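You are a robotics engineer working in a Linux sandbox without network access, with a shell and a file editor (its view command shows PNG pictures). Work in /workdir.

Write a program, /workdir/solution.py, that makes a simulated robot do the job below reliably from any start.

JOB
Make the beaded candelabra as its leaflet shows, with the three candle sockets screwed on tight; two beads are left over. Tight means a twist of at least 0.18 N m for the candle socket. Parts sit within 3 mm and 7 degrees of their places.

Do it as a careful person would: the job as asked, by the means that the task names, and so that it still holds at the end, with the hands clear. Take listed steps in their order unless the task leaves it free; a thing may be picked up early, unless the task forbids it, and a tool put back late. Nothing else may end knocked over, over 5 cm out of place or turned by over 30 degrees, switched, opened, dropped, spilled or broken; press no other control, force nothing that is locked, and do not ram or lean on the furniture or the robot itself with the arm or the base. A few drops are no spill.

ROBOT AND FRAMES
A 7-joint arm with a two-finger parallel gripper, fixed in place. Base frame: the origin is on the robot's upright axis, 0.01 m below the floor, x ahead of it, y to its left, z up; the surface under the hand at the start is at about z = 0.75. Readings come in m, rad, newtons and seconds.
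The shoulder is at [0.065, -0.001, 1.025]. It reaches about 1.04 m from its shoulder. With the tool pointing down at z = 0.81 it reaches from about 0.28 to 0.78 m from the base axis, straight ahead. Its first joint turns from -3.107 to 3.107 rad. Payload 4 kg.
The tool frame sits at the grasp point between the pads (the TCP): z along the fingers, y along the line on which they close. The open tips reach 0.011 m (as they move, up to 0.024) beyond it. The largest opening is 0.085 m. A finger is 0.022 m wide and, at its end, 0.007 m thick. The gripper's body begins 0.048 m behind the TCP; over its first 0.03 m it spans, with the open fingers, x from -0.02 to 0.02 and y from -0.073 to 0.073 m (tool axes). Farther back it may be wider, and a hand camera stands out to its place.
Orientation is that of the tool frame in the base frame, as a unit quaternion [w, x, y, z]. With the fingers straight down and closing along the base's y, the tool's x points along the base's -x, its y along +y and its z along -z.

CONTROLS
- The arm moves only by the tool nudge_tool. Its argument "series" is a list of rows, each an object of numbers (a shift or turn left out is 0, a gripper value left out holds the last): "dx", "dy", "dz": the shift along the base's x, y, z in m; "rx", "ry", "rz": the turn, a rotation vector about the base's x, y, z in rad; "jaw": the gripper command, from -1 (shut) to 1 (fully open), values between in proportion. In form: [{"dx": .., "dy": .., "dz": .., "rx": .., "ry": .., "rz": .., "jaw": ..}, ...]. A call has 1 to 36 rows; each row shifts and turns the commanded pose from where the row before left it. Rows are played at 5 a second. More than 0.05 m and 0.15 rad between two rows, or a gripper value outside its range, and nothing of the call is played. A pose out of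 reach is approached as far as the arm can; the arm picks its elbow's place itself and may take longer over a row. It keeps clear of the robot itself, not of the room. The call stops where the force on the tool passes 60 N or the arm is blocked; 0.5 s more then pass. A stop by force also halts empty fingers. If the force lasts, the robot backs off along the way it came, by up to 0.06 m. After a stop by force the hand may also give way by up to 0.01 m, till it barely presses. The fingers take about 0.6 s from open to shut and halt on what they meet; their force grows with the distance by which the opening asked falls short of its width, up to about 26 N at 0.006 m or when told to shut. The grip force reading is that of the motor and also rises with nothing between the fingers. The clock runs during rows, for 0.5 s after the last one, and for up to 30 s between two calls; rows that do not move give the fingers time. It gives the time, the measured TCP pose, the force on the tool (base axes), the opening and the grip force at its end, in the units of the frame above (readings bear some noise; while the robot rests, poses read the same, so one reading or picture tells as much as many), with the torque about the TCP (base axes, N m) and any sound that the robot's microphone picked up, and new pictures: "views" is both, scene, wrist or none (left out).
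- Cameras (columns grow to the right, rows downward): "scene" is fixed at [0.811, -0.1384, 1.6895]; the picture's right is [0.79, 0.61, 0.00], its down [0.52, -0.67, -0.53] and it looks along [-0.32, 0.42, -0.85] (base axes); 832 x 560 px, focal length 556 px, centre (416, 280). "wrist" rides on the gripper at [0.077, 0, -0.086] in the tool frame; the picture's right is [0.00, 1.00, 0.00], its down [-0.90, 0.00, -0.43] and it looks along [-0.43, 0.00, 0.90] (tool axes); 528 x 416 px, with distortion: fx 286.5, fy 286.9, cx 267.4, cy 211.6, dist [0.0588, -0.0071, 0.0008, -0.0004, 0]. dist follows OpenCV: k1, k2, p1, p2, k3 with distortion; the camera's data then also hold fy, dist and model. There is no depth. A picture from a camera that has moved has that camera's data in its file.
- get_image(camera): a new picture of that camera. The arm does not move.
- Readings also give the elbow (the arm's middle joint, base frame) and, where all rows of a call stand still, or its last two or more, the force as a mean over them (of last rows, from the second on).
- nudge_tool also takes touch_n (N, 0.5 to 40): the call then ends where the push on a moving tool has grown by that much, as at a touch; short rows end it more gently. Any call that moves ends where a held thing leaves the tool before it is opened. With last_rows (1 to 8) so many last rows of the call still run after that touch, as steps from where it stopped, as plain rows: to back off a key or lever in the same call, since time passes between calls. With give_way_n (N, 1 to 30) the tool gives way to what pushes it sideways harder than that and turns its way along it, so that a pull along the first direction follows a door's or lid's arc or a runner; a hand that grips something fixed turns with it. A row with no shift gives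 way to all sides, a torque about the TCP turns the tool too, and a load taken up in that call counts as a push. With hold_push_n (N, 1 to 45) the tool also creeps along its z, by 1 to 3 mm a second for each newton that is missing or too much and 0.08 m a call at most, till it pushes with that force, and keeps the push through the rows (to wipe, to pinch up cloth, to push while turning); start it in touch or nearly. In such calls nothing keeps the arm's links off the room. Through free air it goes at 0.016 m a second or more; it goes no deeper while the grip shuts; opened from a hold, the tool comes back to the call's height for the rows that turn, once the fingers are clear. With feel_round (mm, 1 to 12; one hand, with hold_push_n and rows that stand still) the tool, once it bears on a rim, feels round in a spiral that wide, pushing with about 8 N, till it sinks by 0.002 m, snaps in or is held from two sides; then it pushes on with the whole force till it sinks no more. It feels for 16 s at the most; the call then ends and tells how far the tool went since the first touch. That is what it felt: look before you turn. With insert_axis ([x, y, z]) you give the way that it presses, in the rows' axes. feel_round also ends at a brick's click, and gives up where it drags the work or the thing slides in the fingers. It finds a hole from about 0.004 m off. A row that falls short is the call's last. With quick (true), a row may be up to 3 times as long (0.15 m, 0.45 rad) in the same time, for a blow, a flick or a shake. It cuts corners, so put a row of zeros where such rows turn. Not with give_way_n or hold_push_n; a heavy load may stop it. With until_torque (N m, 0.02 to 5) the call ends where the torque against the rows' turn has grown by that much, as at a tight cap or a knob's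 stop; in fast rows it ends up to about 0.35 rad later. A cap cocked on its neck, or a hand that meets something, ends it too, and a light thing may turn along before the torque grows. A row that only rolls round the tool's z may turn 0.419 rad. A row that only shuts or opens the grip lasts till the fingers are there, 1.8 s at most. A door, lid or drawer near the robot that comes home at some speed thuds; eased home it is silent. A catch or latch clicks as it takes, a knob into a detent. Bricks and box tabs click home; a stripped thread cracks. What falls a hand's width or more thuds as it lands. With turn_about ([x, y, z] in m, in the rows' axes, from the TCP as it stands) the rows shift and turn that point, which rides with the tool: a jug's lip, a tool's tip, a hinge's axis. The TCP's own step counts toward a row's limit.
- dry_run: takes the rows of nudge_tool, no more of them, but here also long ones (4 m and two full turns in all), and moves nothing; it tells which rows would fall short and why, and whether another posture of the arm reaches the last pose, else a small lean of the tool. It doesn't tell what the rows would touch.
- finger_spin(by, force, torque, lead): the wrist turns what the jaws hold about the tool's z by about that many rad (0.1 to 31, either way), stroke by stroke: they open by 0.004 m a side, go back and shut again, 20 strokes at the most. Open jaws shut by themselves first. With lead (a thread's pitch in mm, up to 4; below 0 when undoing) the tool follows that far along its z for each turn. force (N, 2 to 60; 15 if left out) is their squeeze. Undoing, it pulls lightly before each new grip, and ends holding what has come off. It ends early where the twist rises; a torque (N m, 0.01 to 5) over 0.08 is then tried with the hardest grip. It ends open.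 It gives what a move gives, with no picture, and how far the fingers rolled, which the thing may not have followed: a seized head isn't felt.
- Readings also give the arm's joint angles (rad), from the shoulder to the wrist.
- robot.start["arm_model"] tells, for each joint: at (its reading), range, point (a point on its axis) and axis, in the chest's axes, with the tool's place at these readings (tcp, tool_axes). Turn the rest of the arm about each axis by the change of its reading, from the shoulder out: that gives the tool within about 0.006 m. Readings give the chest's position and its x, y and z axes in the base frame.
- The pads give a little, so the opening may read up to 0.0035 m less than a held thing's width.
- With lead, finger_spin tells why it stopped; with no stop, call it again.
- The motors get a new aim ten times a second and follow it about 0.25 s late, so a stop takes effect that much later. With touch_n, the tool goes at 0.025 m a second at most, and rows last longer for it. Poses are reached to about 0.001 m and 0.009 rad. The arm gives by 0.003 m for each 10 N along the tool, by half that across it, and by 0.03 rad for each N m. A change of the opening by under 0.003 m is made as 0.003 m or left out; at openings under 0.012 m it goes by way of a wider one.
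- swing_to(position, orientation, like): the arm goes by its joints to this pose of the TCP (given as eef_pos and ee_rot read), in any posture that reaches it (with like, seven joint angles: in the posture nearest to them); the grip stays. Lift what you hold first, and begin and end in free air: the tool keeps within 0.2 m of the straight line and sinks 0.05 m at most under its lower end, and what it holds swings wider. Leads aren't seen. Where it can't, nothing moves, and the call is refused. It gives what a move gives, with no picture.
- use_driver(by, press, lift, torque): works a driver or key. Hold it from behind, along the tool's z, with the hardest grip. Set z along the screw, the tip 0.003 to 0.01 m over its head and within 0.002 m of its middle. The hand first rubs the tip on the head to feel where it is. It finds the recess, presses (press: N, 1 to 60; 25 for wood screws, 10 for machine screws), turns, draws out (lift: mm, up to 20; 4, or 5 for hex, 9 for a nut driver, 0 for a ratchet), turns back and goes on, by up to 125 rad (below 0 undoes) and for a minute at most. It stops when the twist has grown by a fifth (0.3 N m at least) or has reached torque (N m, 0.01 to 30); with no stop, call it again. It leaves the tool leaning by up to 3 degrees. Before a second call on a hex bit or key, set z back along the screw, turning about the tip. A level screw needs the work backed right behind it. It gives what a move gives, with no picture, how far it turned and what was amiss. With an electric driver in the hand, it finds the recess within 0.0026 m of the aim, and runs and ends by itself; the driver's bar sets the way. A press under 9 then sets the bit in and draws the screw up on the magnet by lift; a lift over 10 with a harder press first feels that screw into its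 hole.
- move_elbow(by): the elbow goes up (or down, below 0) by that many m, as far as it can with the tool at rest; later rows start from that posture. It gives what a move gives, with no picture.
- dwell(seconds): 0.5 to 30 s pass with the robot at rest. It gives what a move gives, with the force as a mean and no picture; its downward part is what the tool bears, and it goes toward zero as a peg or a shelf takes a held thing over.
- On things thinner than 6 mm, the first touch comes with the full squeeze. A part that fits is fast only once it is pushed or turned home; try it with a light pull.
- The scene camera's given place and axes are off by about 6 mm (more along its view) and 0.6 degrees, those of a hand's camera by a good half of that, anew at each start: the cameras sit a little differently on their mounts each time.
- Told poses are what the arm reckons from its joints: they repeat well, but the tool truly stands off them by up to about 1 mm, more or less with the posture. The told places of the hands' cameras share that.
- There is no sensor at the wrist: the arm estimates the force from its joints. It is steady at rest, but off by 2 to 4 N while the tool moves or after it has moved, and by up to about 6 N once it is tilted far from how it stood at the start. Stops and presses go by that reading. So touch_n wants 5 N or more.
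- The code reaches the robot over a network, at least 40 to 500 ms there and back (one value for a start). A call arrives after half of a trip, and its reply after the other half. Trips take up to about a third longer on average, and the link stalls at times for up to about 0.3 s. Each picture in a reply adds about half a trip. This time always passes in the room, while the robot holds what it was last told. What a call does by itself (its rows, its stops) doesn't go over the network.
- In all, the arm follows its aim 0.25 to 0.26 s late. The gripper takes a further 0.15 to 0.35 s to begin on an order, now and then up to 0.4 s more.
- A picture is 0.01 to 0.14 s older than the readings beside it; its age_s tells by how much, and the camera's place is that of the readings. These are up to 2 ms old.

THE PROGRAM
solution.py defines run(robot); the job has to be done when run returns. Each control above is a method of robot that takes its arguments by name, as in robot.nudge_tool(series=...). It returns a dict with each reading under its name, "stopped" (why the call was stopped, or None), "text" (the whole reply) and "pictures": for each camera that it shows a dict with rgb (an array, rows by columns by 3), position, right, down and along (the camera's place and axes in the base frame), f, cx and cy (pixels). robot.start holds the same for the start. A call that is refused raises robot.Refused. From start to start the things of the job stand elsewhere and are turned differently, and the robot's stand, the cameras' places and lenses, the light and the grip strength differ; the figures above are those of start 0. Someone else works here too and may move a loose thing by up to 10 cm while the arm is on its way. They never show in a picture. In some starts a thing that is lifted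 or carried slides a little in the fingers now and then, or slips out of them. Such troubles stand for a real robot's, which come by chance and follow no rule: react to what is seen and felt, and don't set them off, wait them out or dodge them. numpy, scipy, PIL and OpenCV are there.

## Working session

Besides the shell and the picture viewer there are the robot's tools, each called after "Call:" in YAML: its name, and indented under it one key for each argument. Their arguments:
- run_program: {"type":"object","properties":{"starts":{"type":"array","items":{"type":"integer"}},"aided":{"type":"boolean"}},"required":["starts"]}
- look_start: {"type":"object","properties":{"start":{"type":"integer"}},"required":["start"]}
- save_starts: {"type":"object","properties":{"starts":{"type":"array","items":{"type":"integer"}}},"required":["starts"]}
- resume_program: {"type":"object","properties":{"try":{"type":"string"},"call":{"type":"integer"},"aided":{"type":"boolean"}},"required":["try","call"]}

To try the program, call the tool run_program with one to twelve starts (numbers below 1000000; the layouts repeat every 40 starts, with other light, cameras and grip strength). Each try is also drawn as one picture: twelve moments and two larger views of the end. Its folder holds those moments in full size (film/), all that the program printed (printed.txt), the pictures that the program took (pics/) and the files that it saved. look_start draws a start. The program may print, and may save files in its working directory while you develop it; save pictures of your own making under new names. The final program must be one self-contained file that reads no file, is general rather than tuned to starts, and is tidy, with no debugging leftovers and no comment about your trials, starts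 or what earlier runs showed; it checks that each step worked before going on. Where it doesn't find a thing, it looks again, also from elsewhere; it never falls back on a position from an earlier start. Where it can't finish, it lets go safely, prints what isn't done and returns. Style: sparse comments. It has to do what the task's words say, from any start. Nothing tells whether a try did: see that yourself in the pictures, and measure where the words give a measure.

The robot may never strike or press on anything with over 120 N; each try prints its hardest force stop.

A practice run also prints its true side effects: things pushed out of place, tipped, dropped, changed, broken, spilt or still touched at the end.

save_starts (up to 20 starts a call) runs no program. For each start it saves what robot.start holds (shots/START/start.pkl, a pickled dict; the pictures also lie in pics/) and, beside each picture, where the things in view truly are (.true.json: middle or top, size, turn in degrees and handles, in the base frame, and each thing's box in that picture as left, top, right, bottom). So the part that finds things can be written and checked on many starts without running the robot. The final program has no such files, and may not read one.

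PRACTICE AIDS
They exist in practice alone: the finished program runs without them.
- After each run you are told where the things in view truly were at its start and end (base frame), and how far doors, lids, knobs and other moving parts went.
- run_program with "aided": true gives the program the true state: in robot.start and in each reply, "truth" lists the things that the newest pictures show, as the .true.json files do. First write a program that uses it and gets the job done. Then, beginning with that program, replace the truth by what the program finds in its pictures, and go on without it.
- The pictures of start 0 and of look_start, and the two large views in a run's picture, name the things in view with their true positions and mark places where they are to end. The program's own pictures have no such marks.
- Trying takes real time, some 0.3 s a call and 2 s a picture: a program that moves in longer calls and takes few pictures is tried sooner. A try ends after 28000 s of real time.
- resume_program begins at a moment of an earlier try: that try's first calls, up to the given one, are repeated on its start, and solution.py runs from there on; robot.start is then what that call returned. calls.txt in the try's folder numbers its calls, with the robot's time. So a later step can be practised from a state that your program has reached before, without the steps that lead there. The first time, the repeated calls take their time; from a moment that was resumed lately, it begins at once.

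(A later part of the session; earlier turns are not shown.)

View /workdir/runs/030_start1003/film.png

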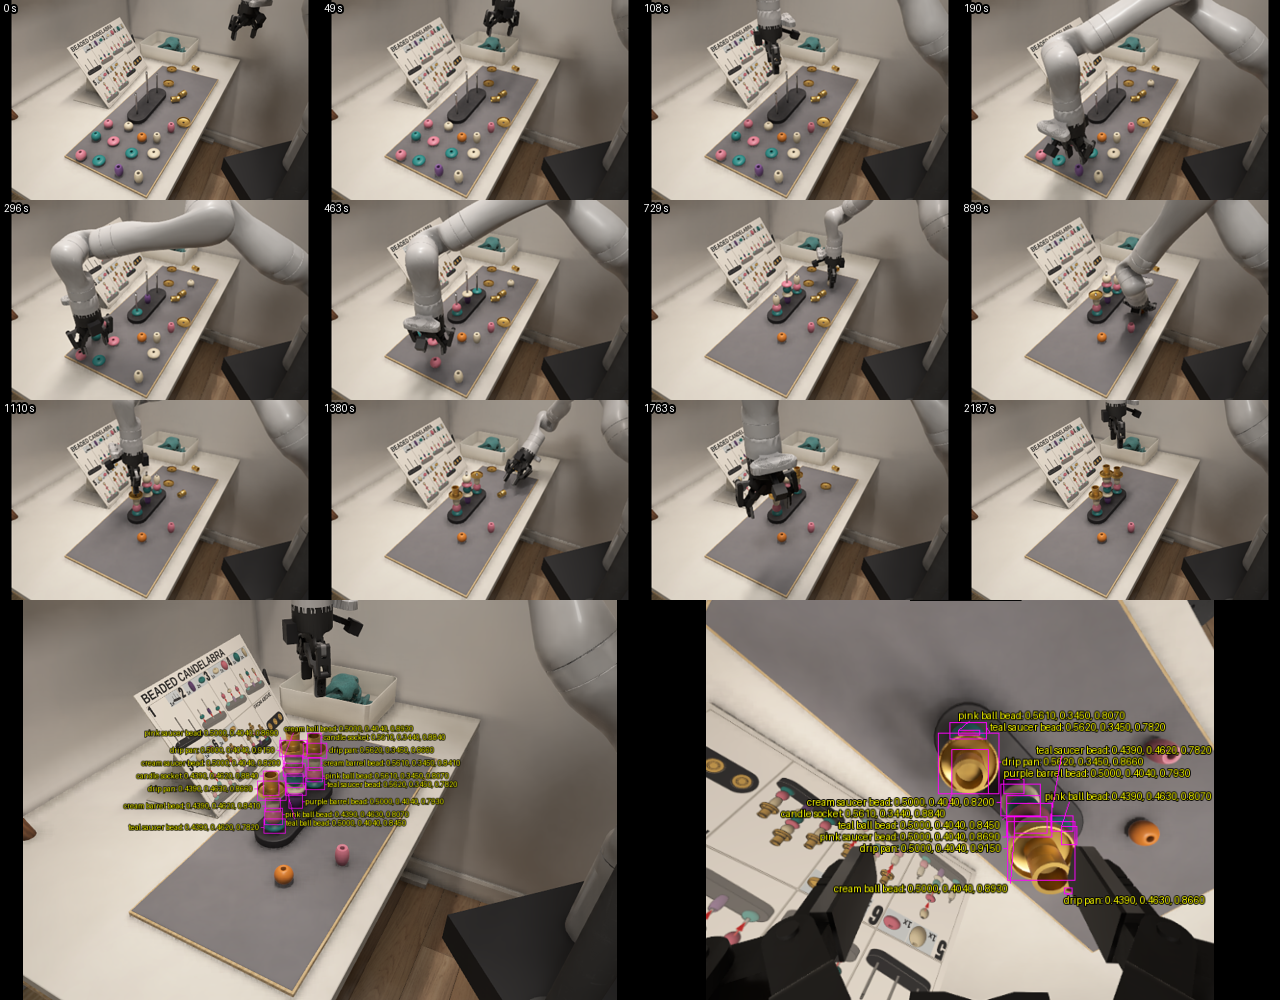

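```bash
cd /workdir && cat > t32.py <<'EOF'
import glob,cv2,numpy as np,sys
T=[]
for d in sorted(glob.glob(sys.argv[1])):
    im=cv2.imread(sorted(glob.glob(d+'/film/*'))[-1]); h=cv2.cvtColor(im,cv2.COLOR_BGR2HSV)
    m=((h[...,0]>14)&(h[...,0]<30)&(h[...,1]>140)&(h[...,2]>110)).astype(np.float32); m[:,:150]=0; m[:,490:]=0; m[300:]=0
    y,x=np.unravel_index(cv2.GaussianBlur(m,(0,0),20).argmax(),m.shape); x=int(np.clip(x,90,550)); y=int(np.clip(y,60,250))
    t=cv2.resize(im[y-60:y+150,x-80:x+90],None,fx=2,fy=2,interpolation=cv2.INTER_CUBIC); cv2.putText(t,d[14:],(5,20),0,.7,(0,255,255),2); T.append(t)
while len(T)%5: T.append(T[0]*0)
cv2.imwrite('v/a.png',np.vstack([np.hstack(T[i:i+5]) for i in range(0,len(T),5)]))
EOF
python t32.py 'runs/030*'; cmp solution.py runs/030_start143/solution.py && echo same
```

```text
same
```

View /workdir/v/a.png

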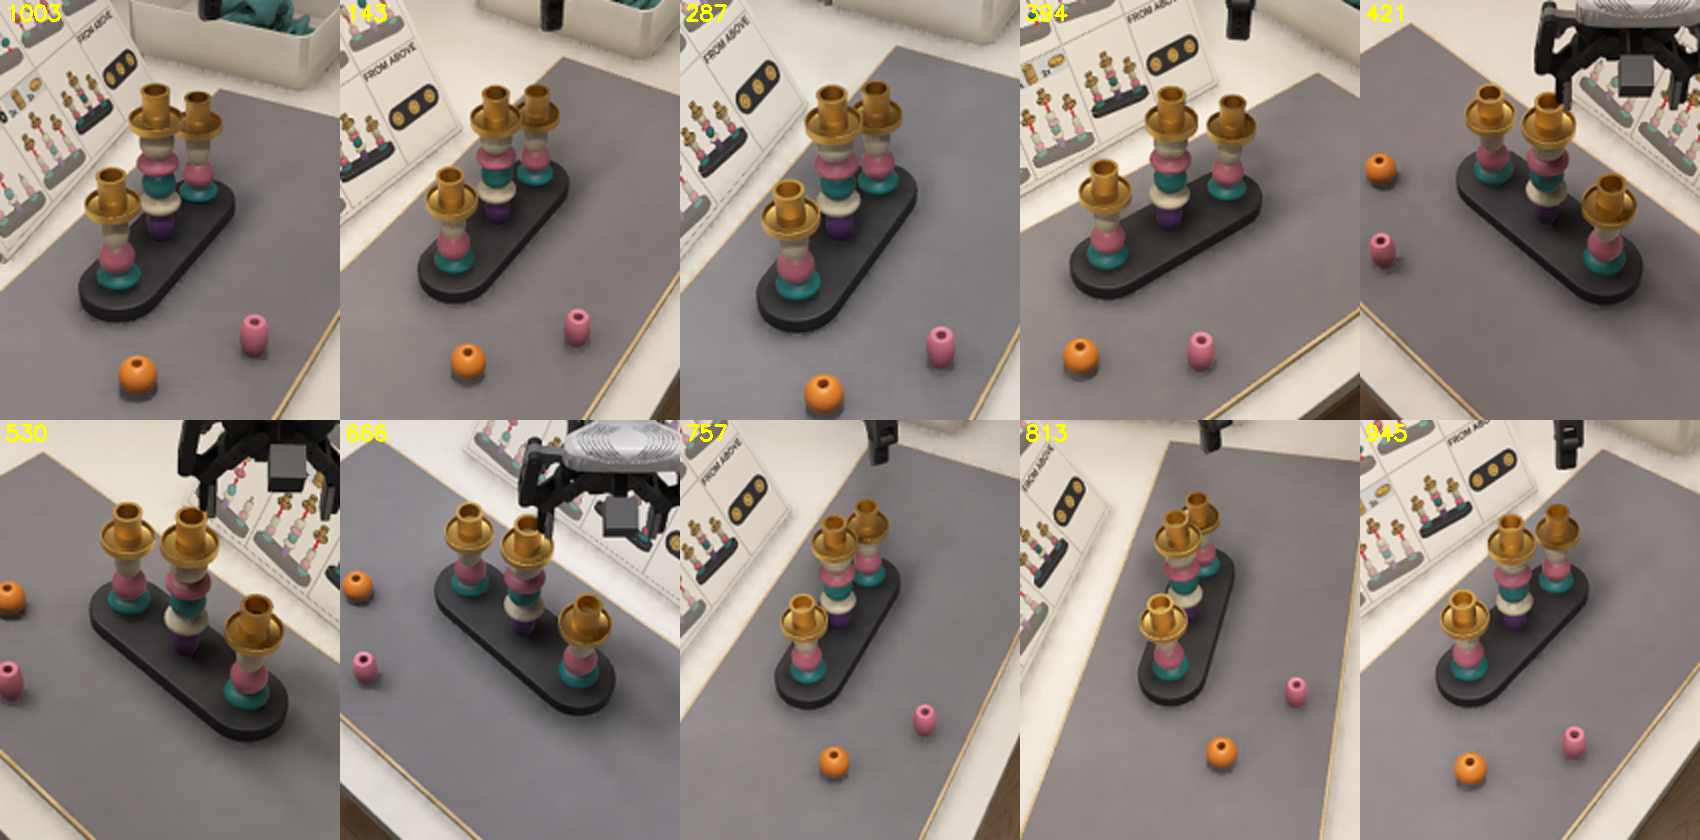

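Call:
run_program:
  starts: [2001,2044,2085,2126,2168,2209,2252,2294,2338,2379,2436,2478]

```text
start 2001: the program ran to its end; ended at 1757 s after 804 calls; force stops 0; side effects: none; picture: runs/031_start2001/film.png
truly, at the start (base frame, m): teal saucer bead middle [0.173, 0.601, 0.755], turned -43.0 degrees; pink ball bead middle [0.338, 0.554, 0.762], turned -43.0 degrees; cream barrel bead middle [0.067, 0.498, 0.765], turned -92.0 degrees; drip pan middle [0.564, 0.267, 0.752], turned 162.0 degrees; purple barrel bead middle [0.139, 0.517, 0.765], turned -95.0 degrees; cream saucer bead middle [0.123, 0.435, 0.755], turned -43.0 degrees; teal ball bead middle [0.283, 0.604, 0.762], turned -43.0 degrees; pink saucer bead middle [0.222, 0.533, 0.755], turned -159.0 degrees; cream ball bead middle [0.271, 0.487, 0.762], turned 157.0 degrees; drip pan middle [0.581, 0.06, 0.752], turned 89.0 degrees; teal saucer bead middle [0.186, 0.477, 0.755], turned 140.0 degrees; pink ball bead middle [0.226, 0.656, 0.762], turned -43.0 degrees; cream barrel bead middle [0.179, 0.386, 0.765], turned -43.0 degrees; drip pan middle [0.444, 0.147, 0.752], turned 59.0 degrees; candle socket middle [0.448, 0.243, 0.76], turned -60.0 degrees; candle socket middle [0.382, 0.235, 0.76], turned 85.0 degrees
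truly, at the end (base frame, m): teal saucer bead middle [0.486, 0.319, 0.777], turned -179.0 degrees; pink ball bead middle [0.362, 0.435, 0.801], turned 40.0 degrees; cream barrel bead middle [0.486, 0.319, 0.836], turned 144.0 degrees; drip pan middle [0.424, 0.377, 0.91], turned -117.0 degrees; purple barrel bead middle [0.423, 0.378, 0.787], turned 168.0 degrees; cream saucer bead middle [0.423, 0.377, 0.815], turned -171.0 degrees; teal ball bead middle [0.424, 0.377, 0.839], turned -53.0 degrees; pink saucer bead middle [0.423, 0.377, 0.864], turned 72.0 degrees; cream ball bead middle [0.424, 0.377, 0.888], turned 146.0 degrees; drip pan middle [0.486, 0.319, 0.861], turned 137.0 degrees; teal saucer bead middle [0.362, 0.435, 0.777], turned 135.0 degrees; pink ball bead middle [0.486, 0.319, 0.801], turned 174.0 degrees; cream barrel bead middle [0.361, 0.435, 0.836], turned 30.0 degrees; drip pan middle [0.361, 0.436, 0.861], turned 76.0 degrees; candle socket middle [0.485, 0.319, 0.879], turned -29.0 degrees; candle socket middle [0.362, 0.435, 0.879], turned -77.0 degrees
Trying again: stopped in row 6: the held thing left the tool; the commanded pose is now the measured one
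The candelabra is built.

start 2044: the program ran to its end; ended at 852 s after 406 calls; force stops 0; side effects: none; picture: runs/031_start2044/film.png
truly, at the start (base frame, m): teal saucer bead middle [0.306, 0.608, 0.749], turned 130.0 degrees; pink ball bead middle [0.454, 0.545, 0.757], turned -46.0 degrees; cream barrel bead middle [0.181, 0.493, 0.76], turned -46.0 degrees; drip pan middle [0.647, 0.365, 0.747], turned 33.0 degrees; purple barrel bead middle [0.195, 0.554, 0.76], turned -135.0 degrees; cream saucer bead middle [0.231, 0.439, 0.749], turned -46.0 degrees; teal ball bead middle [0.394, 0.584, 0.757], turned 13.0 degrees; pink saucer bead middle [0.345, 0.548, 0.749], turned -46.0 degrees; cream ball bead middle [0.397, 0.491, 0.757], turned -46.0 degrees; drip pan middle [0.61, 0.053, 0.747], turned -136.0 degrees; teal saucer bead middle [0.288, 0.491, 0.749], turned -46.0 degrees; pink ball bead middle [0.338, 0.663, 0.757], turned 123.0 degrees; cream barrel bead middle [0.292, 0.403, 0.76], turned -113.0 degrees; drip pan middle [0.622, 0.173, 0.747], turned -70.0 degrees; candle socket middle [0.46, 0.185, 0.755], turned -137.0 degrees; candle socket middle [0.595, 0.415, 0.755], turned 117.0 degrees
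truly, at the end (base frame, m): teal saucer bead middle [0.587, 0.302, 0.771], turned 32.0 degrees; pink ball bead middle [0.469, 0.424, 0.796], turned 48.0 degrees; cream barrel bead middle [0.587, 0.301, 0.831], turned 179.0 degrees; drip pan middle [0.533, 0.119, 0.747], turned 33.0 degrees; purple barrel bead middle [0.528, 0.362, 0.782], turned 100.0 degrees; cream saucer bead middle [0.528, 0.363, 0.809], turned 180.0 degrees; teal ball bead middle [0.528, 0.363, 0.834], turned -2.0 degrees; pink saucer bead middle [0.528, 0.363, 0.858], turned -55.0 degrees; cream ball bead middle [0.472, 0.514, 0.757], turned -47.0 degrees; drip pan middle [0.61, 0.053, 0.747], turned -136.0 degrees; teal saucer bead middle [0.469, 0.424, 0.771], turned 33.0 degrees; pink ball bead middle [0.586, 0.301, 0.796], turned 144.0 degrees; cream barrel bead middle [0.469, 0.424, 0.831], turned -20.0 degrees; drip pan middle [0.622, 0.173, 0.747], turned -70.0 degrees; candle socket middle [0.462, 0.183, 0.754], turned -51.0 degrees; candle socket middle [0.598, 0.416, 0.754], turned 31.0 degrees
Trying again: the cream ball is no longer where it was
Stopped: the base is not to be seen. Not done: cream ball on rod 2, gold drip pan on rod 1, gold socket on rod 1, gold drip pan on rod 3, gold socket on rod 3, gold drip pan on rod 2, gold socket on rod 2.

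start 2085: the program ran to its end; ended at 2467 s after 1473 calls; force stops 0; side effects: none; picture: runs/031_start2085/film.png
truly, at the start (base frame, m): teal saucer bead middle [0.406, 0.55, 0.749], turned -49.0 degrees; pink ball bead middle [0.565, 0.485, 0.756], turned -49.0 degrees; cream barrel bead middle [0.29, 0.448, 0.759], turned -49.0 degrees; drip pan middle [0.779, 0.275, 0.746], turned -147.0 degrees; purple barrel bead middle [0.349, 0.5, 0.759], turned -49.0 degrees; cream saucer bead middle [0.324, 0.399, 0.749], turned -18.0 degrees; teal ball bead middle [0.515, 0.541, 0.756], turned -49.0 degrees; pink saucer bead middle [0.457, 0.494, 0.749], turned -49.0 degrees; cream ball bead middle [0.506, 0.434, 0.756], turned -49.0 degrees; drip pan middle [0.863, -0.001, 0.743], turned 45.0 degrees; teal saucer bead middle [0.397, 0.44, 0.749], turned -49.0 degrees; pink ball bead middle [0.465, 0.599, 0.756], turned -49.0 degrees; cream barrel bead middle [0.388, 0.336, 0.759], turned -49.0 degrees; drip pan middle [0.744, 0.138, 0.746], turned 12.0 degrees; candle socket middle [0.619, 0.2, 0.754], turned 140.0 degrees; candle socket middle [0.579, 0.116, 0.754], turned -124.0 degrees
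truly, at the end (base frame, m): teal saucer bead middle [0.684, 0.235, 0.771], turned -63.0 degrees; pink ball bead middle [0.575, 0.366, 0.795], turned -44.0 degrees; cream barrel bead middle [0.683, 0.235, 0.83], turned -176.0 degrees; drip pan middle [0.575, 0.366, 0.855], turned 115.0 degrees; purple barrel bead middle [0.629, 0.301, 0.781], turned -59.0 degrees; cream saucer bead middle [0.629, 0.301, 0.809], turned -146.0 degrees; teal ball bead middle [0.629, 0.301, 0.833], turned -158.0 degrees; pink saucer bead middle [0.629, 0.301, 0.858], turned -167.0 degrees; cream ball bead middle [0.629, 0.301, 0.882], turned -153.0 degrees; drip pan middle [0.629, 0.301, 0.904], turned 95.0 degrees; teal saucer bead middle [0.575, 0.366, 0.771], turned -162.0 degrees; pink ball bead middle [0.683, 0.235, 0.795], turned -113.0 degrees; cream barrel bead middle [0.575, 0.366, 0.83], turned -152.0 degrees; drip pan middle [0.684, 0.236, 0.855], turned 51.0 degrees; candle socket middle [0.684, 0.235, 0.873], turned -102.0 degrees; candle socket middle [0.575, 0.366, 0.873], turned -26.0 degrees
Trying again: the gold drip pan is no longer where it was
The candelabra is built.

start 2126: the program ran to its end; ended at 2587 s after 1412 calls; force stops 0; side effects: none; picture: runs/031_start2126/film.png
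truly, at the start (base frame, m): teal saucer bead middle [0.376, 0.59, 0.749], turned -52.0 degrees; pink ball bead middle [0.535, 0.52, 0.756], turned -46.0 degrees; cream barrel bead middle [0.224, 0.476, 0.759], turned 136.0 degrees; drip pan middle [0.753, 0.223, 0.746], turned 36.0 degrees; purple barrel bead middle [0.271, 0.518, 0.759], turned 179.0 degrees; cream saucer bead middle [0.263, 0.427, 0.749], turned -59.0 degrees; teal ball bead middle [0.482, 0.572, 0.756], turned -46.0 degrees; pink saucer bead middle [0.427, 0.522, 0.749], turned -46.0 degrees; cream ball bead middle [0.48, 0.473, 0.756], turned -37.0 degrees; drip pan middle [0.764, -0.036, 0.744], turned 12.0 degrees; teal saucer bead middle [0.365, 0.479, 0.749], turned -52.0 degrees; pink ball bead middle [0.429, 0.628, 0.756], turned -46.0 degrees; cream barrel bead middle [0.343, 0.353, 0.759], turned -14.0 degrees; drip pan middle [0.71, 0.135, 0.746], turned 170.0 degrees; candle socket middle [0.595, 0.103, 0.754], turned 87.0 degrees; candle socket middle [0.632, 0.173, 0.754], turned -77.0 degrees
truly, at the end (base frame, m): teal saucer bead middle [0.667, 0.277, 0.771], turned -71.0 degrees; pink ball bead middle [0.552, 0.401, 0.795], turned -43.0 degrees; cream barrel bead middle [0.667, 0.277, 0.83], turned 1.0 degrees; drip pan middle [0.609, 0.338, 0.904], turned -4.0 degrees; purple barrel bead middle [0.609, 0.339, 0.781], turned -168.0 degrees; cream saucer bead middle [0.609, 0.339, 0.809], turned -179.0 degrees; teal ball bead middle [0.609, 0.339, 0.833], turned -159.0 degrees; pink saucer bead middle [0.609, 0.339, 0.858], turned -53.0 degrees; cream ball bead middle [0.609, 0.338, 0.882], turned -39.0 degrees; drip pan middle [0.667, 0.277, 0.855], turned -117.0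 degrees; teal saucer bead middle [0.552, 0.401, 0.771], turned -60.0 degrees; pink ball bead middle [0.667, 0.276, 0.795], turned -113.0 degrees; cream barrel bead middle [0.552, 0.4, 0.83], turned -126.0 degrees; drip pan middle [0.552, 0.401, 0.855], turned -148.0 degrees; candle socket middle [0.552, 0.401, 0.873], turned 34.0 degrees; candle socket middle [0.61, 0.339, 0.922], turned -38.0 degrees
Trying again: the gold socket is no longer where it was
The candelabra is built.

start 2168: the program ran to its end; ended at 1578 s after 706 calls; force stops 0; side effects: none; picture: runs/031_start2168/film.png
truly, at the start (base frame, m): teal saucer bead middle [0.263, 0.601, 0.753], turned -48.0 degrees; pink ball bead middle [0.424, 0.542, 0.761], turned -48.0 degrees; cream barrel bead middle [0.153, 0.506, 0.764], turned 6.0 degrees; drip pan middle [0.796, 0.178, 0.751], turned 59.0 degrees; purple barrel bead middle [0.207, 0.55, 0.764], turned -48.0 degrees; cream saucer bead middle [0.177, 0.422, 0.753], turned 87.0 degrees; teal ball bead middle [0.333, 0.634, 0.761], turned 141.0 degrees; pink saucer bead middle [0.315, 0.547, 0.753], turned -48.0 degrees; cream ball bead middle [0.366, 0.489, 0.761], turned -48.0 degrees; drip pan middle [0.67, 0.128, 0.751], turned 157.0 degrees; teal saucer bead middle [0.271, 0.503, 0.753], turned 50.0 degrees; pink ball bead middle [0.29, 0.672, 0.761], turned 59.0 degrees; cream barrel bead middle [0.273, 0.41, 0.764], turned 39.0 degrees; drip pan middle [0.579, 0.157, 0.751], turned 33.0 degrees; candle socket middle [0.559, 0.428, 0.759], turned -39.0 degrees; candle socket middle [0.707, 0.28, 0.759], turned -105.0 degrees
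truly, at the end (base frame, m): teal saucer bead middle [0.55, 0.296, 0.775], turned -64.0 degrees; pink ball bead middle [0.436, 0.421, 0.8], turned 46.0 degrees; cream barrel bead middle [0.55, 0.296, 0.835], turned -17.0 degrees; drip pan middle [0.493, 0.358, 0.909], turned 128.0 degrees; purple barrel bead middle [0.494, 0.359, 0.786], turned -174.0 degrees; cream saucer bead middle [0.494, 0.359, 0.813], turned 74.0 degrees; teal ball bead middle [0.493, 0.359, 0.838], turned 132.0 degrees; pink saucer bead middle [0.493, 0.359, 0.862], turned -174.0 degrees; cream ball bead middle [0.493, 0.358, 0.887], turned -168.0 degrees; drip pan middle [0.551, 0.295, 0.86], turned -160.0 degrees; teal saucer bead middle [0.436, 0.422, 0.775], turned 54.0 degrees; pink ball bead middle [0.55, 0.295, 0.8], turned -78.0 degrees; cream barrel bead middle [0.436, 0.422, 0.835], turned 100.0 degrees; drip pan middle [0.436, 0.422, 0.86], turned 163.0 degrees; candle socket middle [0.436, 0.422, 0.877], turned -82.0 degrees; candle socket middle [0.494, 0.359, 0.926], turned -163.0 degrees
The candelabra is built.

start 2209: the program ran to its end; ended at 1800 s after 842 calls; force stops 0; side effects: none; picture: runs/031_start2209/film.png
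truly, at the start (base frame, m): teal saucer bead middle [0.357, 0.476, 0.751], turned -51.0 degrees; pink ball bead middle [0.514, 0.407, 0.759], turned -51.0 degrees; cream barrel bead middle [0.261, 0.407, 0.762], turned -149.0 degrees; drip pan middle [0.861, 0.039, 0.749], turned 64.0 degrees; purple barrel bead middle [0.299, 0.428, 0.762], turned -51.0 degrees; cream saucer bead middle [0.28, 0.282, 0.751], turned 25.0 degrees; teal ball bead middle [0.466, 0.463, 0.759], turned -51.0 degrees; pink saucer bead middle [0.401, 0.427, 0.751], turned 21.0 degrees; cream ball bead middle [0.453, 0.358, 0.759], turned -51.0 degrees; drip pan middle [0.711, -0.039, 0.749], turned -27.0 degrees; teal saucer bead middle [0.345, 0.366, 0.751], turned -51.0 degrees; pink ball bead middle [0.417, 0.524, 0.759], turned -51.0 degrees; cream barrel bead middle [0.357, 0.249, 0.762], turned 33.0 degrees; drip pan middle [0.674, 0.06, 0.749], turned 6.0 degrees; candle socket middle [0.506, 0.031, 0.756], turned -88.0 degrees; candle socket middle [0.741, 0.088, 0.756], turned 150.0 degrees
truly, at the end (base frame, m): teal saucer bead middle [0.627, 0.152, 0.773], turned -39.0 degrees; pink ball bead middle [0.521, 0.285, 0.798], turned -150.0 degrees; cream barrel bead middle [0.626, 0.153, 0.833], turned -161.0 degrees; drip pan middle [0.574, 0.219, 0.906], turned -64.0 degrees; purple barrel bead middle [0.574, 0.219, 0.784], turned -69.0 degrees; cream saucer bead middle [0.573, 0.219, 0.811], turned -80.0 degrees; teal ball bead middle [0.574, 0.22, 0.836], turned -36.0 degrees; pink saucer bead middle [0.573, 0.219, 0.86], turned 18.0 degrees; cream ball bead middle [0.573, 0.219, 0.884], turned -48.0 degrees; drip pan middle [0.627, 0.153, 0.858], turned -86.0 degrees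; teal saucer bead middle [0.52, 0.286, 0.773], turned -67.0 degrees; pink ball bead middle [0.626, 0.153, 0.798], turned -60.0 degrees; cream barrel bead middle [0.521, 0.285, 0.833], turned -70.0 degrees; drip pan middle [0.52, 0.286, 0.858], turned -67.0 degrees; candle socket middle [0.521, 0.286, 0.875], turned -124.0 degrees; candle socket middle [0.574, 0.219, 0.924], turned 165.0 degrees
Trying again: the teal saucer is no longer where it was
Trying again: the gold drip pan has slid in the fingers
The candelabra is built.

start 2252: the program ran to its end; ended at 1643 s after 681 calls; force stops 0; side effects: none; picture: runs/031_start2252/film.png
truly, at the start (base frame, m): teal saucer bead middle [0.226, 0.55, 0.751], turned -50.0 degrees; pink ball bead middle [0.384, 0.484, 0.758], turned -50.0 degrees; cream barrel bead middle [0.138, 0.444, 0.761], turned -129.0 degrees; drip pan middle [0.623, 0.226, 0.748], turned 143.0 degrees; purple barrel bead middle [0.156, 0.526, 0.761], turned 159.0 degrees; cream saucer bead middle [0.172, 0.378, 0.751], turned -120.0 degrees; teal ball bead middle [0.335, 0.54, 0.758], turned -50.0 degrees; pink saucer bead middle [0.258, 0.483, 0.751], turned -39.0 degrees; cream ball bead middle [0.325, 0.434, 0.758], turned -50.0 degrees; drip pan middle [0.653, -0.02, 0.746], turned 43.0 degrees; teal saucer bead middle [0.216, 0.44, 0.751], turned -50.0 degrees; pink ball bead middle [0.273, 0.62, 0.758], turned 139.0 degrees; cream barrel bead middle [0.207, 0.336, 0.761], turned -50.0 degrees; drip pan middle [0.527, 0.087, 0.748], turned 68.0 degrees; candle socket middle [0.296, 0.194, 0.756], turned 37.0 degrees; candle socket middle [0.55, 0.289, 0.756], turned 41.0 degrees
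truly, at the end (base frame, m): teal saucer bead middle [0.503, 0.233, 0.773], turned 178.0 degrees; pink ball bead middle [0.393, 0.362, 0.797], turned -73.0 degrees; cream barrel bead middle [0.503, 0.232, 0.832], turned 86.0 degrees; drip pan middle [0.447, 0.298, 0.906], turned 169.0 degrees; purple barrel bead middle [0.448, 0.298, 0.783], turned 139.0 degrees; cream saucer bead middle [0.448, 0.297, 0.811], turned 98.0 degrees; teal ball bead middle [0.448, 0.297, 0.835], turned 174.0 degrees; pink saucer bead middle [0.447, 0.297, 0.86], turned -52.0 degrees; cream ball bead middle [0.448, 0.297, 0.884], turned -62.0 degrees; drip pan middle [0.503, 0.233, 0.857], turned 7.0 degrees; teal saucer bead middle [0.393, 0.362, 0.773], turned 28.0 degrees; pink ball bead middle [0.502, 0.233, 0.797], turned 7.0 degrees; cream barrel bead middle [0.392, 0.362, 0.832], turned 25.0 degrees; drip pan middle [0.393, 0.362, 0.857], turned -164.0 degrees; candle socket middle [0.393, 0.362, 0.875], turned 53.0 degrees; candle socket middle [0.448, 0.298, 0.924], turned -86.0 degrees
The candelabra is built.

start 2294: the program ran to its end; ended at 1567 s after 687 calls; force stops 0; side effects: none; picture: runs/031_start2294/film.png
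truly, at the start (base frame, m): teal saucer bead middle [0.311, 0.605, 0.759], turned -58.0 degrees; pink ball bead middle [0.468, 0.525, 0.767], turned -48.0 degrees; cream barrel bead middle [0.194, 0.483, 0.77], turned -48.0 degrees; drip pan middle [0.795, 0.176, 0.757], turned 44.0 degrees; purple barrel bead middle [0.275, 0.534, 0.77], turned -140.0 degrees; cream saucer bead middle [0.242, 0.427, 0.759], turned -48.0 degrees; teal ball bead middle [0.418, 0.579, 0.767], turned -48.0 degrees; pink saucer bead middle [0.349, 0.518, 0.759], turned 51.0 degrees; cream ball bead middle [0.407, 0.485, 0.767], turned 152.0 degrees; drip pan middle [0.693, -0.027, 0.753], turned -127.0 degrees; teal saucer bead middle [0.301, 0.477, 0.759], turned -48.0 degrees; pink ball bead middle [0.367, 0.637, 0.767], turned -48.0 degrees; cream barrel bead middle [0.323, 0.36, 0.77], turned -11.0 degrees; drip pan middle [0.482, 0.182, 0.757], turned -159.0 degrees; candle socket middle [0.525, 0.231, 0.765], turned -49.0 degrees; candle socket middle [0.427, 0.227, 0.765], turned 167.0 degrees
truly, at the end (base frame, m): teal saucer bead middle [0.592, 0.277, 0.781], turned -81.0 degrees; pink ball bead middle [0.48, 0.405, 0.806], turned 53.0 degrees; cream barrel bead middle [0.592, 0.277, 0.841], turned -71.0 degrees; drip pan middle [0.536, 0.34, 0.915], turned 54.0 degrees; purple barrel bead middle [0.536, 0.34, 0.792], turned 87.0 degrees; cream saucer bead middle [0.536, 0.34, 0.819], turned -63.0 degrees; teal ball bead middle [0.537, 0.341, 0.844], turned -172.0 degrees; pink saucer bead middle [0.537, 0.34, 0.868], turned 40.0 degrees; cream ball bead middle [0.536, 0.34, 0.893], turned 147.0 degrees; drip pan middle [0.592, 0.276, 0.866], turned -24.0 degrees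; teal saucer bead middle [0.481, 0.404, 0.781], turned 22.0 degrees; pink ball bead middle [0.592, 0.277, 0.806], turned -54.0 degrees; cream barrel bead middle [0.481, 0.404, 0.841], turned -35.0 degrees; drip pan middle [0.481, 0.404, 0.866], turned -163.0 degrees; candle socket middle [0.592, 0.276, 0.883], turned -20.0 degrees; candle socket middle [0.481, 0.404, 0.883], turned -45.0 degrees
The candelabra is built.

start 2338: the program ran to its end; ended at 1858 s after 939 calls; force stops 0; side effects: none; picture: runs/031_start2338/film.png
truly, at the start (base frame, m): teal saucer bead middle [0.265, 0.634, 0.749], turned -50.0 degrees; pink ball bead middle [0.428, 0.549, 0.756], turned 37.0 degrees; cream barrel bead middle [0.15, 0.559, 0.759], turned -129.0 degrees; drip pan middle [0.449, 0.261, 0.746], turned 30.0 degrees; purple barrel bead middle [0.19, 0.602, 0.759], turned -57.0 degrees; cream saucer bead middle [0.195, 0.476, 0.749], turned -50.0 degrees; teal ball bead middle [0.374, 0.624, 0.756], turned -50.0 degrees; pink saucer bead middle [0.3, 0.57, 0.749], turned -28.0 degrees; cream ball bead middle [0.355, 0.532, 0.756], turned 31.0 degrees; drip pan middle [0.789, 0.147, 0.744], turned 140.0 degrees; teal saucer bead middle [0.255, 0.524, 0.749], turned -50.0 degrees; pink ball bead middle [0.339, 0.673, 0.756], turned 144.0 degrees; cream barrel bead middle [0.245, 0.377, 0.759], turned 94.0 degrees; drip pan middle [0.494, 0.152, 0.746], turned -154.0 degrees; candle socket middle [0.656, 0.246, 0.754], turned 121.0 degrees; candle socket middle [0.564, 0.457, 0.754], turned 13.0 degrees
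truly, at the end (base frame, m): teal saucer bead middle [0.54, 0.316, 0.771], turned -179.0 degrees; pink ball bead middle [0.431, 0.447, 0.795], turned 15.0 degrees; cream barrel bead middle [0.54, 0.317, 0.83], turned -151.0 degrees; drip pan middle [0.54, 0.316, 0.855], turned 40.0 degrees; purple barrel bead middle [0.485, 0.382, 0.781], turned 31.0 degrees; cream saucer bead middle [0.485, 0.383, 0.809], turned 6.0 degrees; teal ball bead middle [0.486, 0.382, 0.833], turned -100.0 degrees; pink saucer bead middle [0.486, 0.382, 0.857], turned -67.0 degrees; cream ball bead middle [0.485, 0.382, 0.882], turned 112.0 degrees; drip pan middle [0.486, 0.382, 0.904], turned -66.0 degrees; teal saucer bead middle [0.431, 0.447, 0.771], turned 4.0 degrees; pink ball bead middle [0.54, 0.316, 0.795], turned 69.0 degrees; cream barrel bead middle [0.431, 0.447, 0.83], turned 172.0 degrees; drip pan middle [0.431, 0.447, 0.855], turned -35.0 degrees; candle socket middle [0.54, 0.317, 0.872], turned -166.0 degrees; candle socket middle [0.486, 0.382, 0.921], turned -119.0 degrees
The candelabra is built.

start 2379: the program ran to its end; ended at 1797 s after 851 calls; force stops 0; side effects: none; picture: runs/031_start2379/film.png
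truly, at the start (base frame, m): teal saucer bead middle [0.182, 0.629, 0.748], turned 130.0 degrees; pink ball bead middle [0.347, 0.558, 0.756], turned 73.0 degrees; cream barrel bead middle [0.054, 0.507, 0.759], turned -88.0 degrees; drip pan middle [0.645, 0.245, 0.746], turned -151.0 degrees; purple barrel bead middle [0.128, 0.519, 0.759], turned -58.0 degrees; cream saucer bead middle [0.138, 0.44, 0.748], turned -46.0 degrees; teal ball bead middle [0.308, 0.598, 0.756], turned -46.0 degrees; pink saucer bead middle [0.218, 0.571, 0.748], turned 169.0 degrees; cream ball bead middle [0.289, 0.49, 0.756], turned -95.0 degrees; drip pan middle [0.662, 0.052, 0.742], turned 148.0 degrees; teal saucer bead middle [0.195, 0.492, 0.748], turned -46.0 degrees; pink ball bead middle [0.247, 0.648, 0.756], turned -16.0 degrees; cream barrel bead middle [0.16, 0.385, 0.759], turned 16.0 degrees; drip pan middle [0.54, 0.155, 0.746], turned -99.0 degrees; candle socket middle [0.456, 0.175, 0.754], turned 6.0 degrees; candle socket middle [0.436, 0.257, 0.754], turned 61.0 degrees
truly, at the end (base frame, m): teal saucer bead middle [0.493, 0.302, 0.77], turned -29.0 degrees; pink ball bead middle [0.376, 0.426, 0.795], turned 56.0 degrees; cream barrel bead middle [0.493, 0.301, 0.83], turned 126.0 degrees; drip pan middle [0.435, 0.364, 0.904], turned -147.0 degrees; purple barrel bead middle [0.435, 0.363, 0.781], turned 19.0 degrees; cream saucer bead middle [0.435, 0.363, 0.808], turned -87.0 degrees; teal ball bead middle [0.434, 0.364, 0.833], turned -96.0 degrees; pink saucer bead middle [0.435, 0.363, 0.857], turned -125.0 degrees; cream ball bead middle [0.435, 0.364, 0.882], turned -19.0 degrees; drip pan middle [0.492, 0.301, 0.855], turned -168.0 degrees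; teal saucer bead middle [0.377, 0.426, 0.77], turned -98.0 degrees; pink ball bead middle [0.492, 0.301, 0.795], turned -146.0 degrees; cream barrel bead middle [0.378, 0.426, 0.83], turned 86.0 degrees; drip pan middle [0.377, 0.426, 0.855], turned 28.0 degrees; candle socket middle [0.492, 0.301, 0.872], turned -16.0 degrees; candle socket middle [0.377, 0.426, 0.872], turned -132.0 degrees
Trying again: the purple barrel is no longer where it was
Trying again: stopped in row 6: the held thing left the tool; the commanded pose is now the measured one
The candelabra is built.

start 2436: the program ran to its end; ended at 1709 s after 820 calls; force stops 0; side effects: none; picture: runs/031_start2436/film.png
truly, at the start (base frame, m): teal saucer bead middle [0.161, 0.642, 0.756], turned -39.0 degrees; pink ball bead middle [0.328, 0.606, 0.764], turned -39.0 degrees; cream barrel bead middle [0.064, 0.522, 0.767], turned -39.0 degrees; drip pan middle [0.307, 0.297, 0.754], turned -122.0 degrees; purple barrel bead middle [0.123, 0.568, 0.767], turned 28.0 degrees; cream saucer bead middle [0.097, 0.459, 0.756], turned -69.0 degrees; teal ball bead middle [0.267, 0.633, 0.764], turned -93.0 degrees; pink saucer bead middle [0.22, 0.596, 0.756], turned -39.0 degrees; cream ball bead middle [0.278, 0.546, 0.764], turned -39.0 degrees; drip pan middle [0.689, 0.228, 0.754], turned 108.0 degrees; teal saucer bead middle [0.17, 0.532, 0.756], turned -39.0 degrees; pink ball bead middle [0.222, 0.697, 0.764], turned -94.0 degrees; cream barrel bead middle [0.185, 0.418, 0.767], turned -59.0 degrees; drip pan middle [0.405, 0.226, 0.754], turned 37.0 degrees; candle socket middle [0.483, 0.287, 0.762], turned -4.0 degrees; candle socket middle [0.742, 0.301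, 0.762], turned -136.0 degrees
truly, at the end (base frame, m): teal saucer bead middle [0.489, 0.381, 0.778], turned -178.0 degrees; pink ball bead middle [0.357, 0.488, 0.803], turned 63.0 degrees; cream barrel bead middle [0.488, 0.381, 0.838], turned -176.0 degrees; drip pan middle [0.357, 0.488, 0.863], turned -134.0 degrees; purple barrel bead middle [0.423, 0.435, 0.789], turned -98.0 degrees; cream saucer bead middle [0.423, 0.434, 0.816], turned 154.0 degrees; teal ball bead middle [0.423, 0.434, 0.841], turned -106.0 degrees; pink saucer bead middle [0.423, 0.435, 0.865], turned -54.0 degrees; cream ball bead middle [0.423, 0.435, 0.89], turned -44.0 degrees; drip pan middle [0.423, 0.435, 0.912], turned 172.0 degrees; teal saucer bead middle [0.357, 0.488, 0.778], turned -83.0 degrees; pink ball bead middle [0.489, 0.381, 0.803], turned 167.0 degrees; cream barrel bead middle [0.357, 0.489, 0.838], turned -97.0 degrees; drip pan middle [0.489, 0.381, 0.863], turned -51.0 degrees; candle socket middle [0.489, 0.38, 0.88], turned -29.0 degrees; candle socket middle [0.423, 0.434, 0.929], turned -37.0 degrees
Trying again: the cream barrel is no longer where it was
Trying again: stopped in row 15: the held thing left the tool; the commanded pose is now the measured one
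The candelabra is built.

start 2478: the program ran to its end; ended at 2161 s after 1195 calls; force stops 0; side effects: none; picture: runs/031_start2478/film.png
truly, at the start (base frame, m): teal saucer bead middle [0.219, 0.625, 0.752], turned -41.0 degrees; pink ball bead middle [0.385, 0.584, 0.759], turned -41.0 degrees; cream barrel bead middle [0.118, 0.508, 0.762], turned -41.0 degrees; drip pan middle [0.611, 0.421, 0.749], turned -29.0 degrees; purple barrel bead middle [0.176, 0.586, 0.762], turned 178.0 degrees; cream saucer bead middle [0.173, 0.459, 0.752], turned -41.0 degrees; teal ball bead middle [0.328, 0.632, 0.759], turned -41.0 degrees; pink saucer bead middle [0.269, 0.589, 0.752], turned 57.0 degrees; cream ball bead middle [0.334, 0.525, 0.759], turned -41.0 degrees; drip pan middle [0.608, 0.118, 0.749], turned -158.0 degrees; teal saucer bead middle [0.225, 0.516, 0.752], turned -41.0 degrees; pink ball bead middle [0.236, 0.697, 0.759], turned 36.0 degrees; cream barrel bead middle [0.258, 0.401, 0.762], turned -114.0 degrees; drip pan middle [0.555, 0.187, 0.749], turned 163.0 degrees; candle socket middle [0.438, 0.24, 0.757], turned 139.0 degrees; candle socket middle [0.5, 0.273, 0.757], turned -156.0 degrees
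truly, at the end (base frame, m): teal saucer bead middle [0.539, 0.353, 0.774], turned 177.0 degrees; pink ball bead middle [0.413, 0.467, 0.798], turned -58.0 degrees; cream barrel bead middle [0.539, 0.354, 0.833], turned -72.0 degrees; drip pan middle [0.476, 0.41, 0.907], turned -123.0 degrees; purple barrel bead middle [0.476, 0.41, 0.784], turned 153.0 degrees; cream saucer bead middle [0.476, 0.41, 0.812], turned 178.0 degrees; teal ball bead middle [0.475, 0.41, 0.836], turned -45.0 degrees; pink saucer bead middle [0.475, 0.41, 0.86], turned 39.0 degrees; cream ball bead middle [0.475, 0.41, 0.885], turned -157.0 degrees; drip pan middle [0.539, 0.353, 0.858], turned -114.0 degrees; teal saucer bead middle [0.412, 0.467, 0.774], turned -91.0 degrees; pink ball bead middle [0.539, 0.353, 0.798], turned -151.0 degrees; cream barrel bead middle [0.412, 0.467, 0.833], turned -34.0 degrees; drip pan middle [0.412, 0.467, 0.858], turned 180.0 degrees; candle socket middle [0.412, 0.467, 0.875], turned -70.0 degrees; candle socket middle [0.539, 0.353, 0.875], turned -90.0 degrees
Trying again: the gold socket is no longer where it was
The candelabra is built.
```

```bash
cd /workdir && python t32.py 'runs/031*'
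```

```text
(no output)
```

View /workdir/v/a.png

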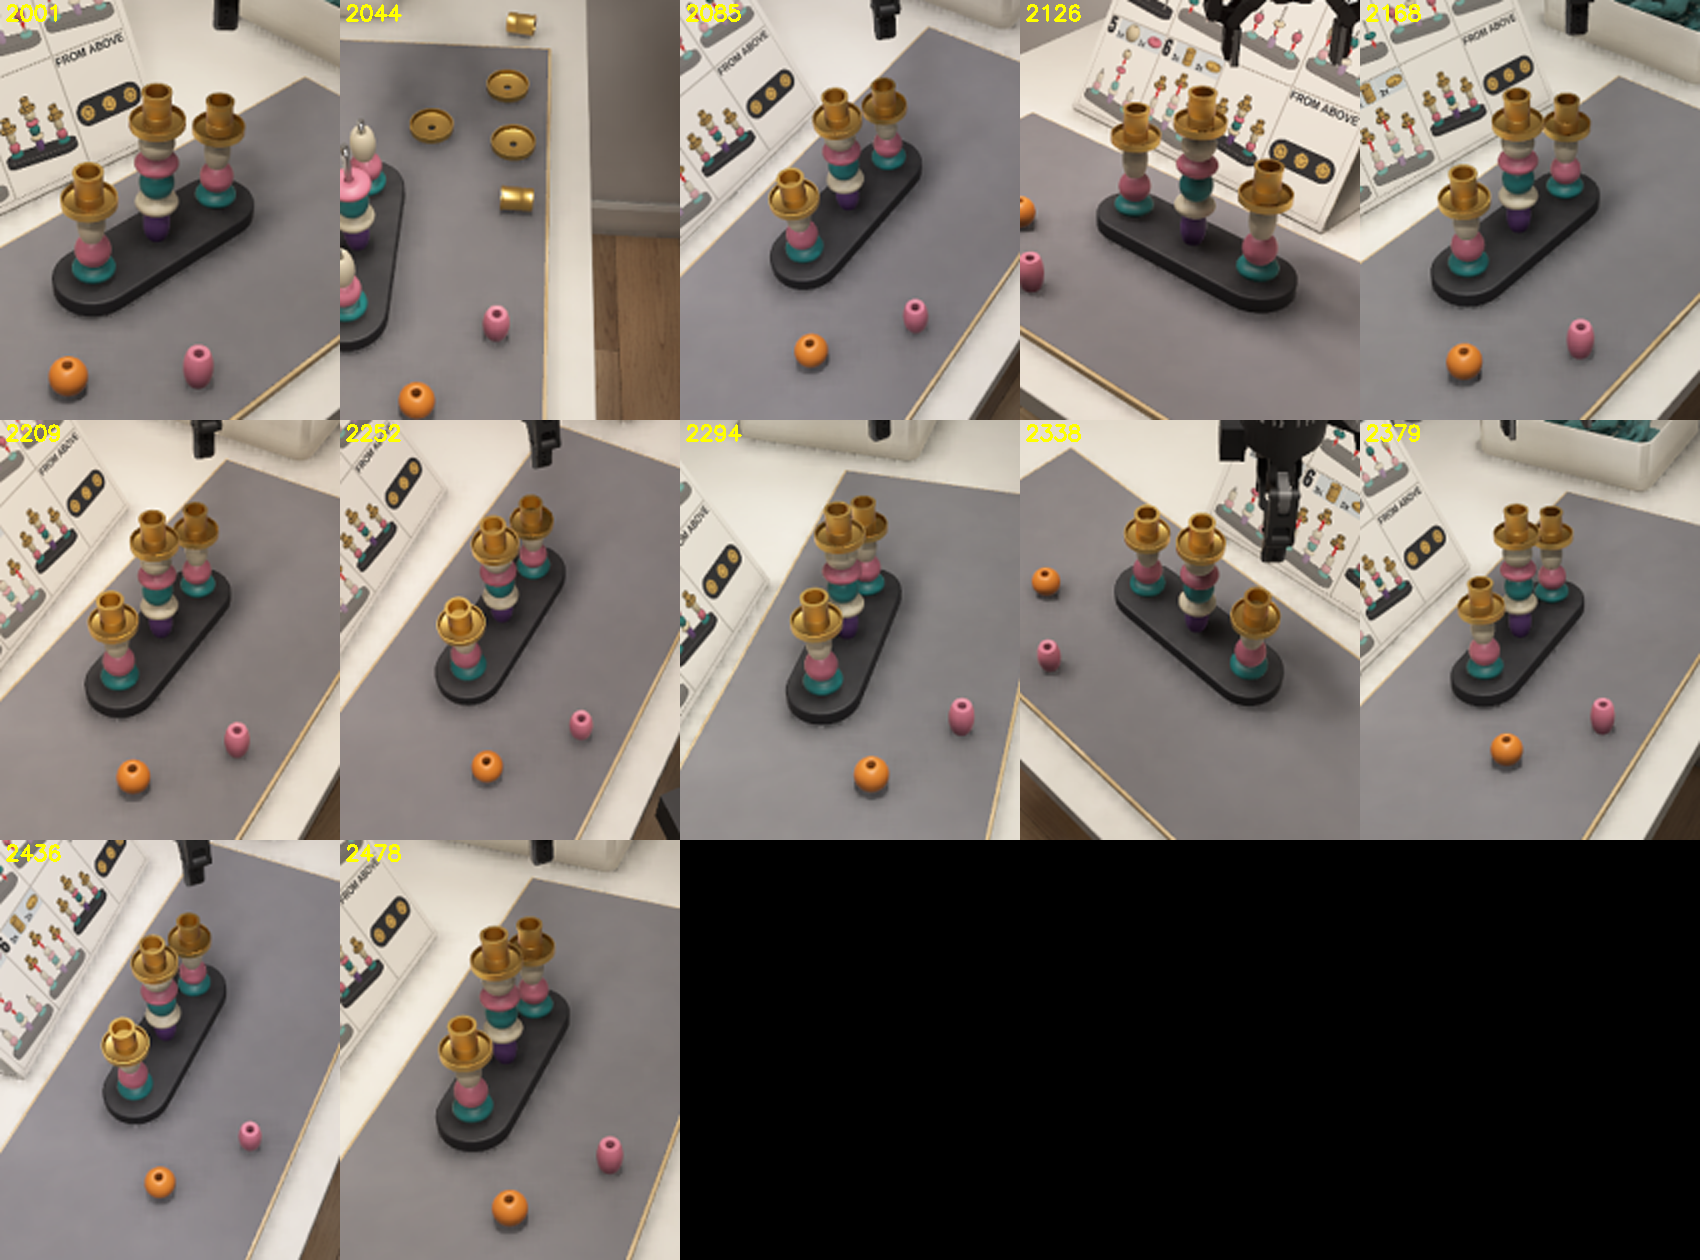

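```bash
cd /workdir && cmp solution.py final_a.py && echo same; ls runs/031_start2044/pics | grep png | tail -42 | tr '\n' ' '; echo; f=$(ls runs/031_start2044/pics/*.json | tail -1); cat $f | tr -d ' \n' | cut -c1-700; echo; tail -3 runs/031_start2044/calls.txt
```

```text
same
321_wrist.png 325_wrist.png 327_wrist.png 334_wrist.png 337_wrist.png 342_wrist.png 348_wrist.png 351_wrist.png 354_wrist.png 358_wrist.png 360_wrist.png 362_wrist.png 365_wrist.png 369_wrist.png 371_wrist.png 373_wrist.png 376_wrist.png 379_wrist.png 383_wrist.png 387_wrist.png 391_wrist.png 395_wrist.png 397_wrist.png 400_wrist.png 403_wrist.png 408_wrist.png 410_wrist.png 412_wrist.png 415_wrist.png 418_wrist.png 422_wrist.png 425_wrist.png 428_wrist.png 433_wrist.png 435_wrist.png 438_wrist.png 442_wrist.png 445_wrist.png 447_wrist.png 449_wrist.png 452_wrist.png 456_wrist.png 
{"position":[0.632,0.2087,1.0847],"right":[1.0,-0.0037,-0.0045],"down":[-0.0013,-0.9021,0.4316],"along":[-0.0057,-0.4315,-0.9021],"f":286.5,"cx":267.4,"cy":211.6,"fy":286.9,"dist":[0.0588,-0.0071,0.0008,-0.0004,0],"model":"radial","age_s":0.075}

404 848.7 s nudge_tool
405 849.6 s nudge_tool
406 851.8 s nudge_tool
```

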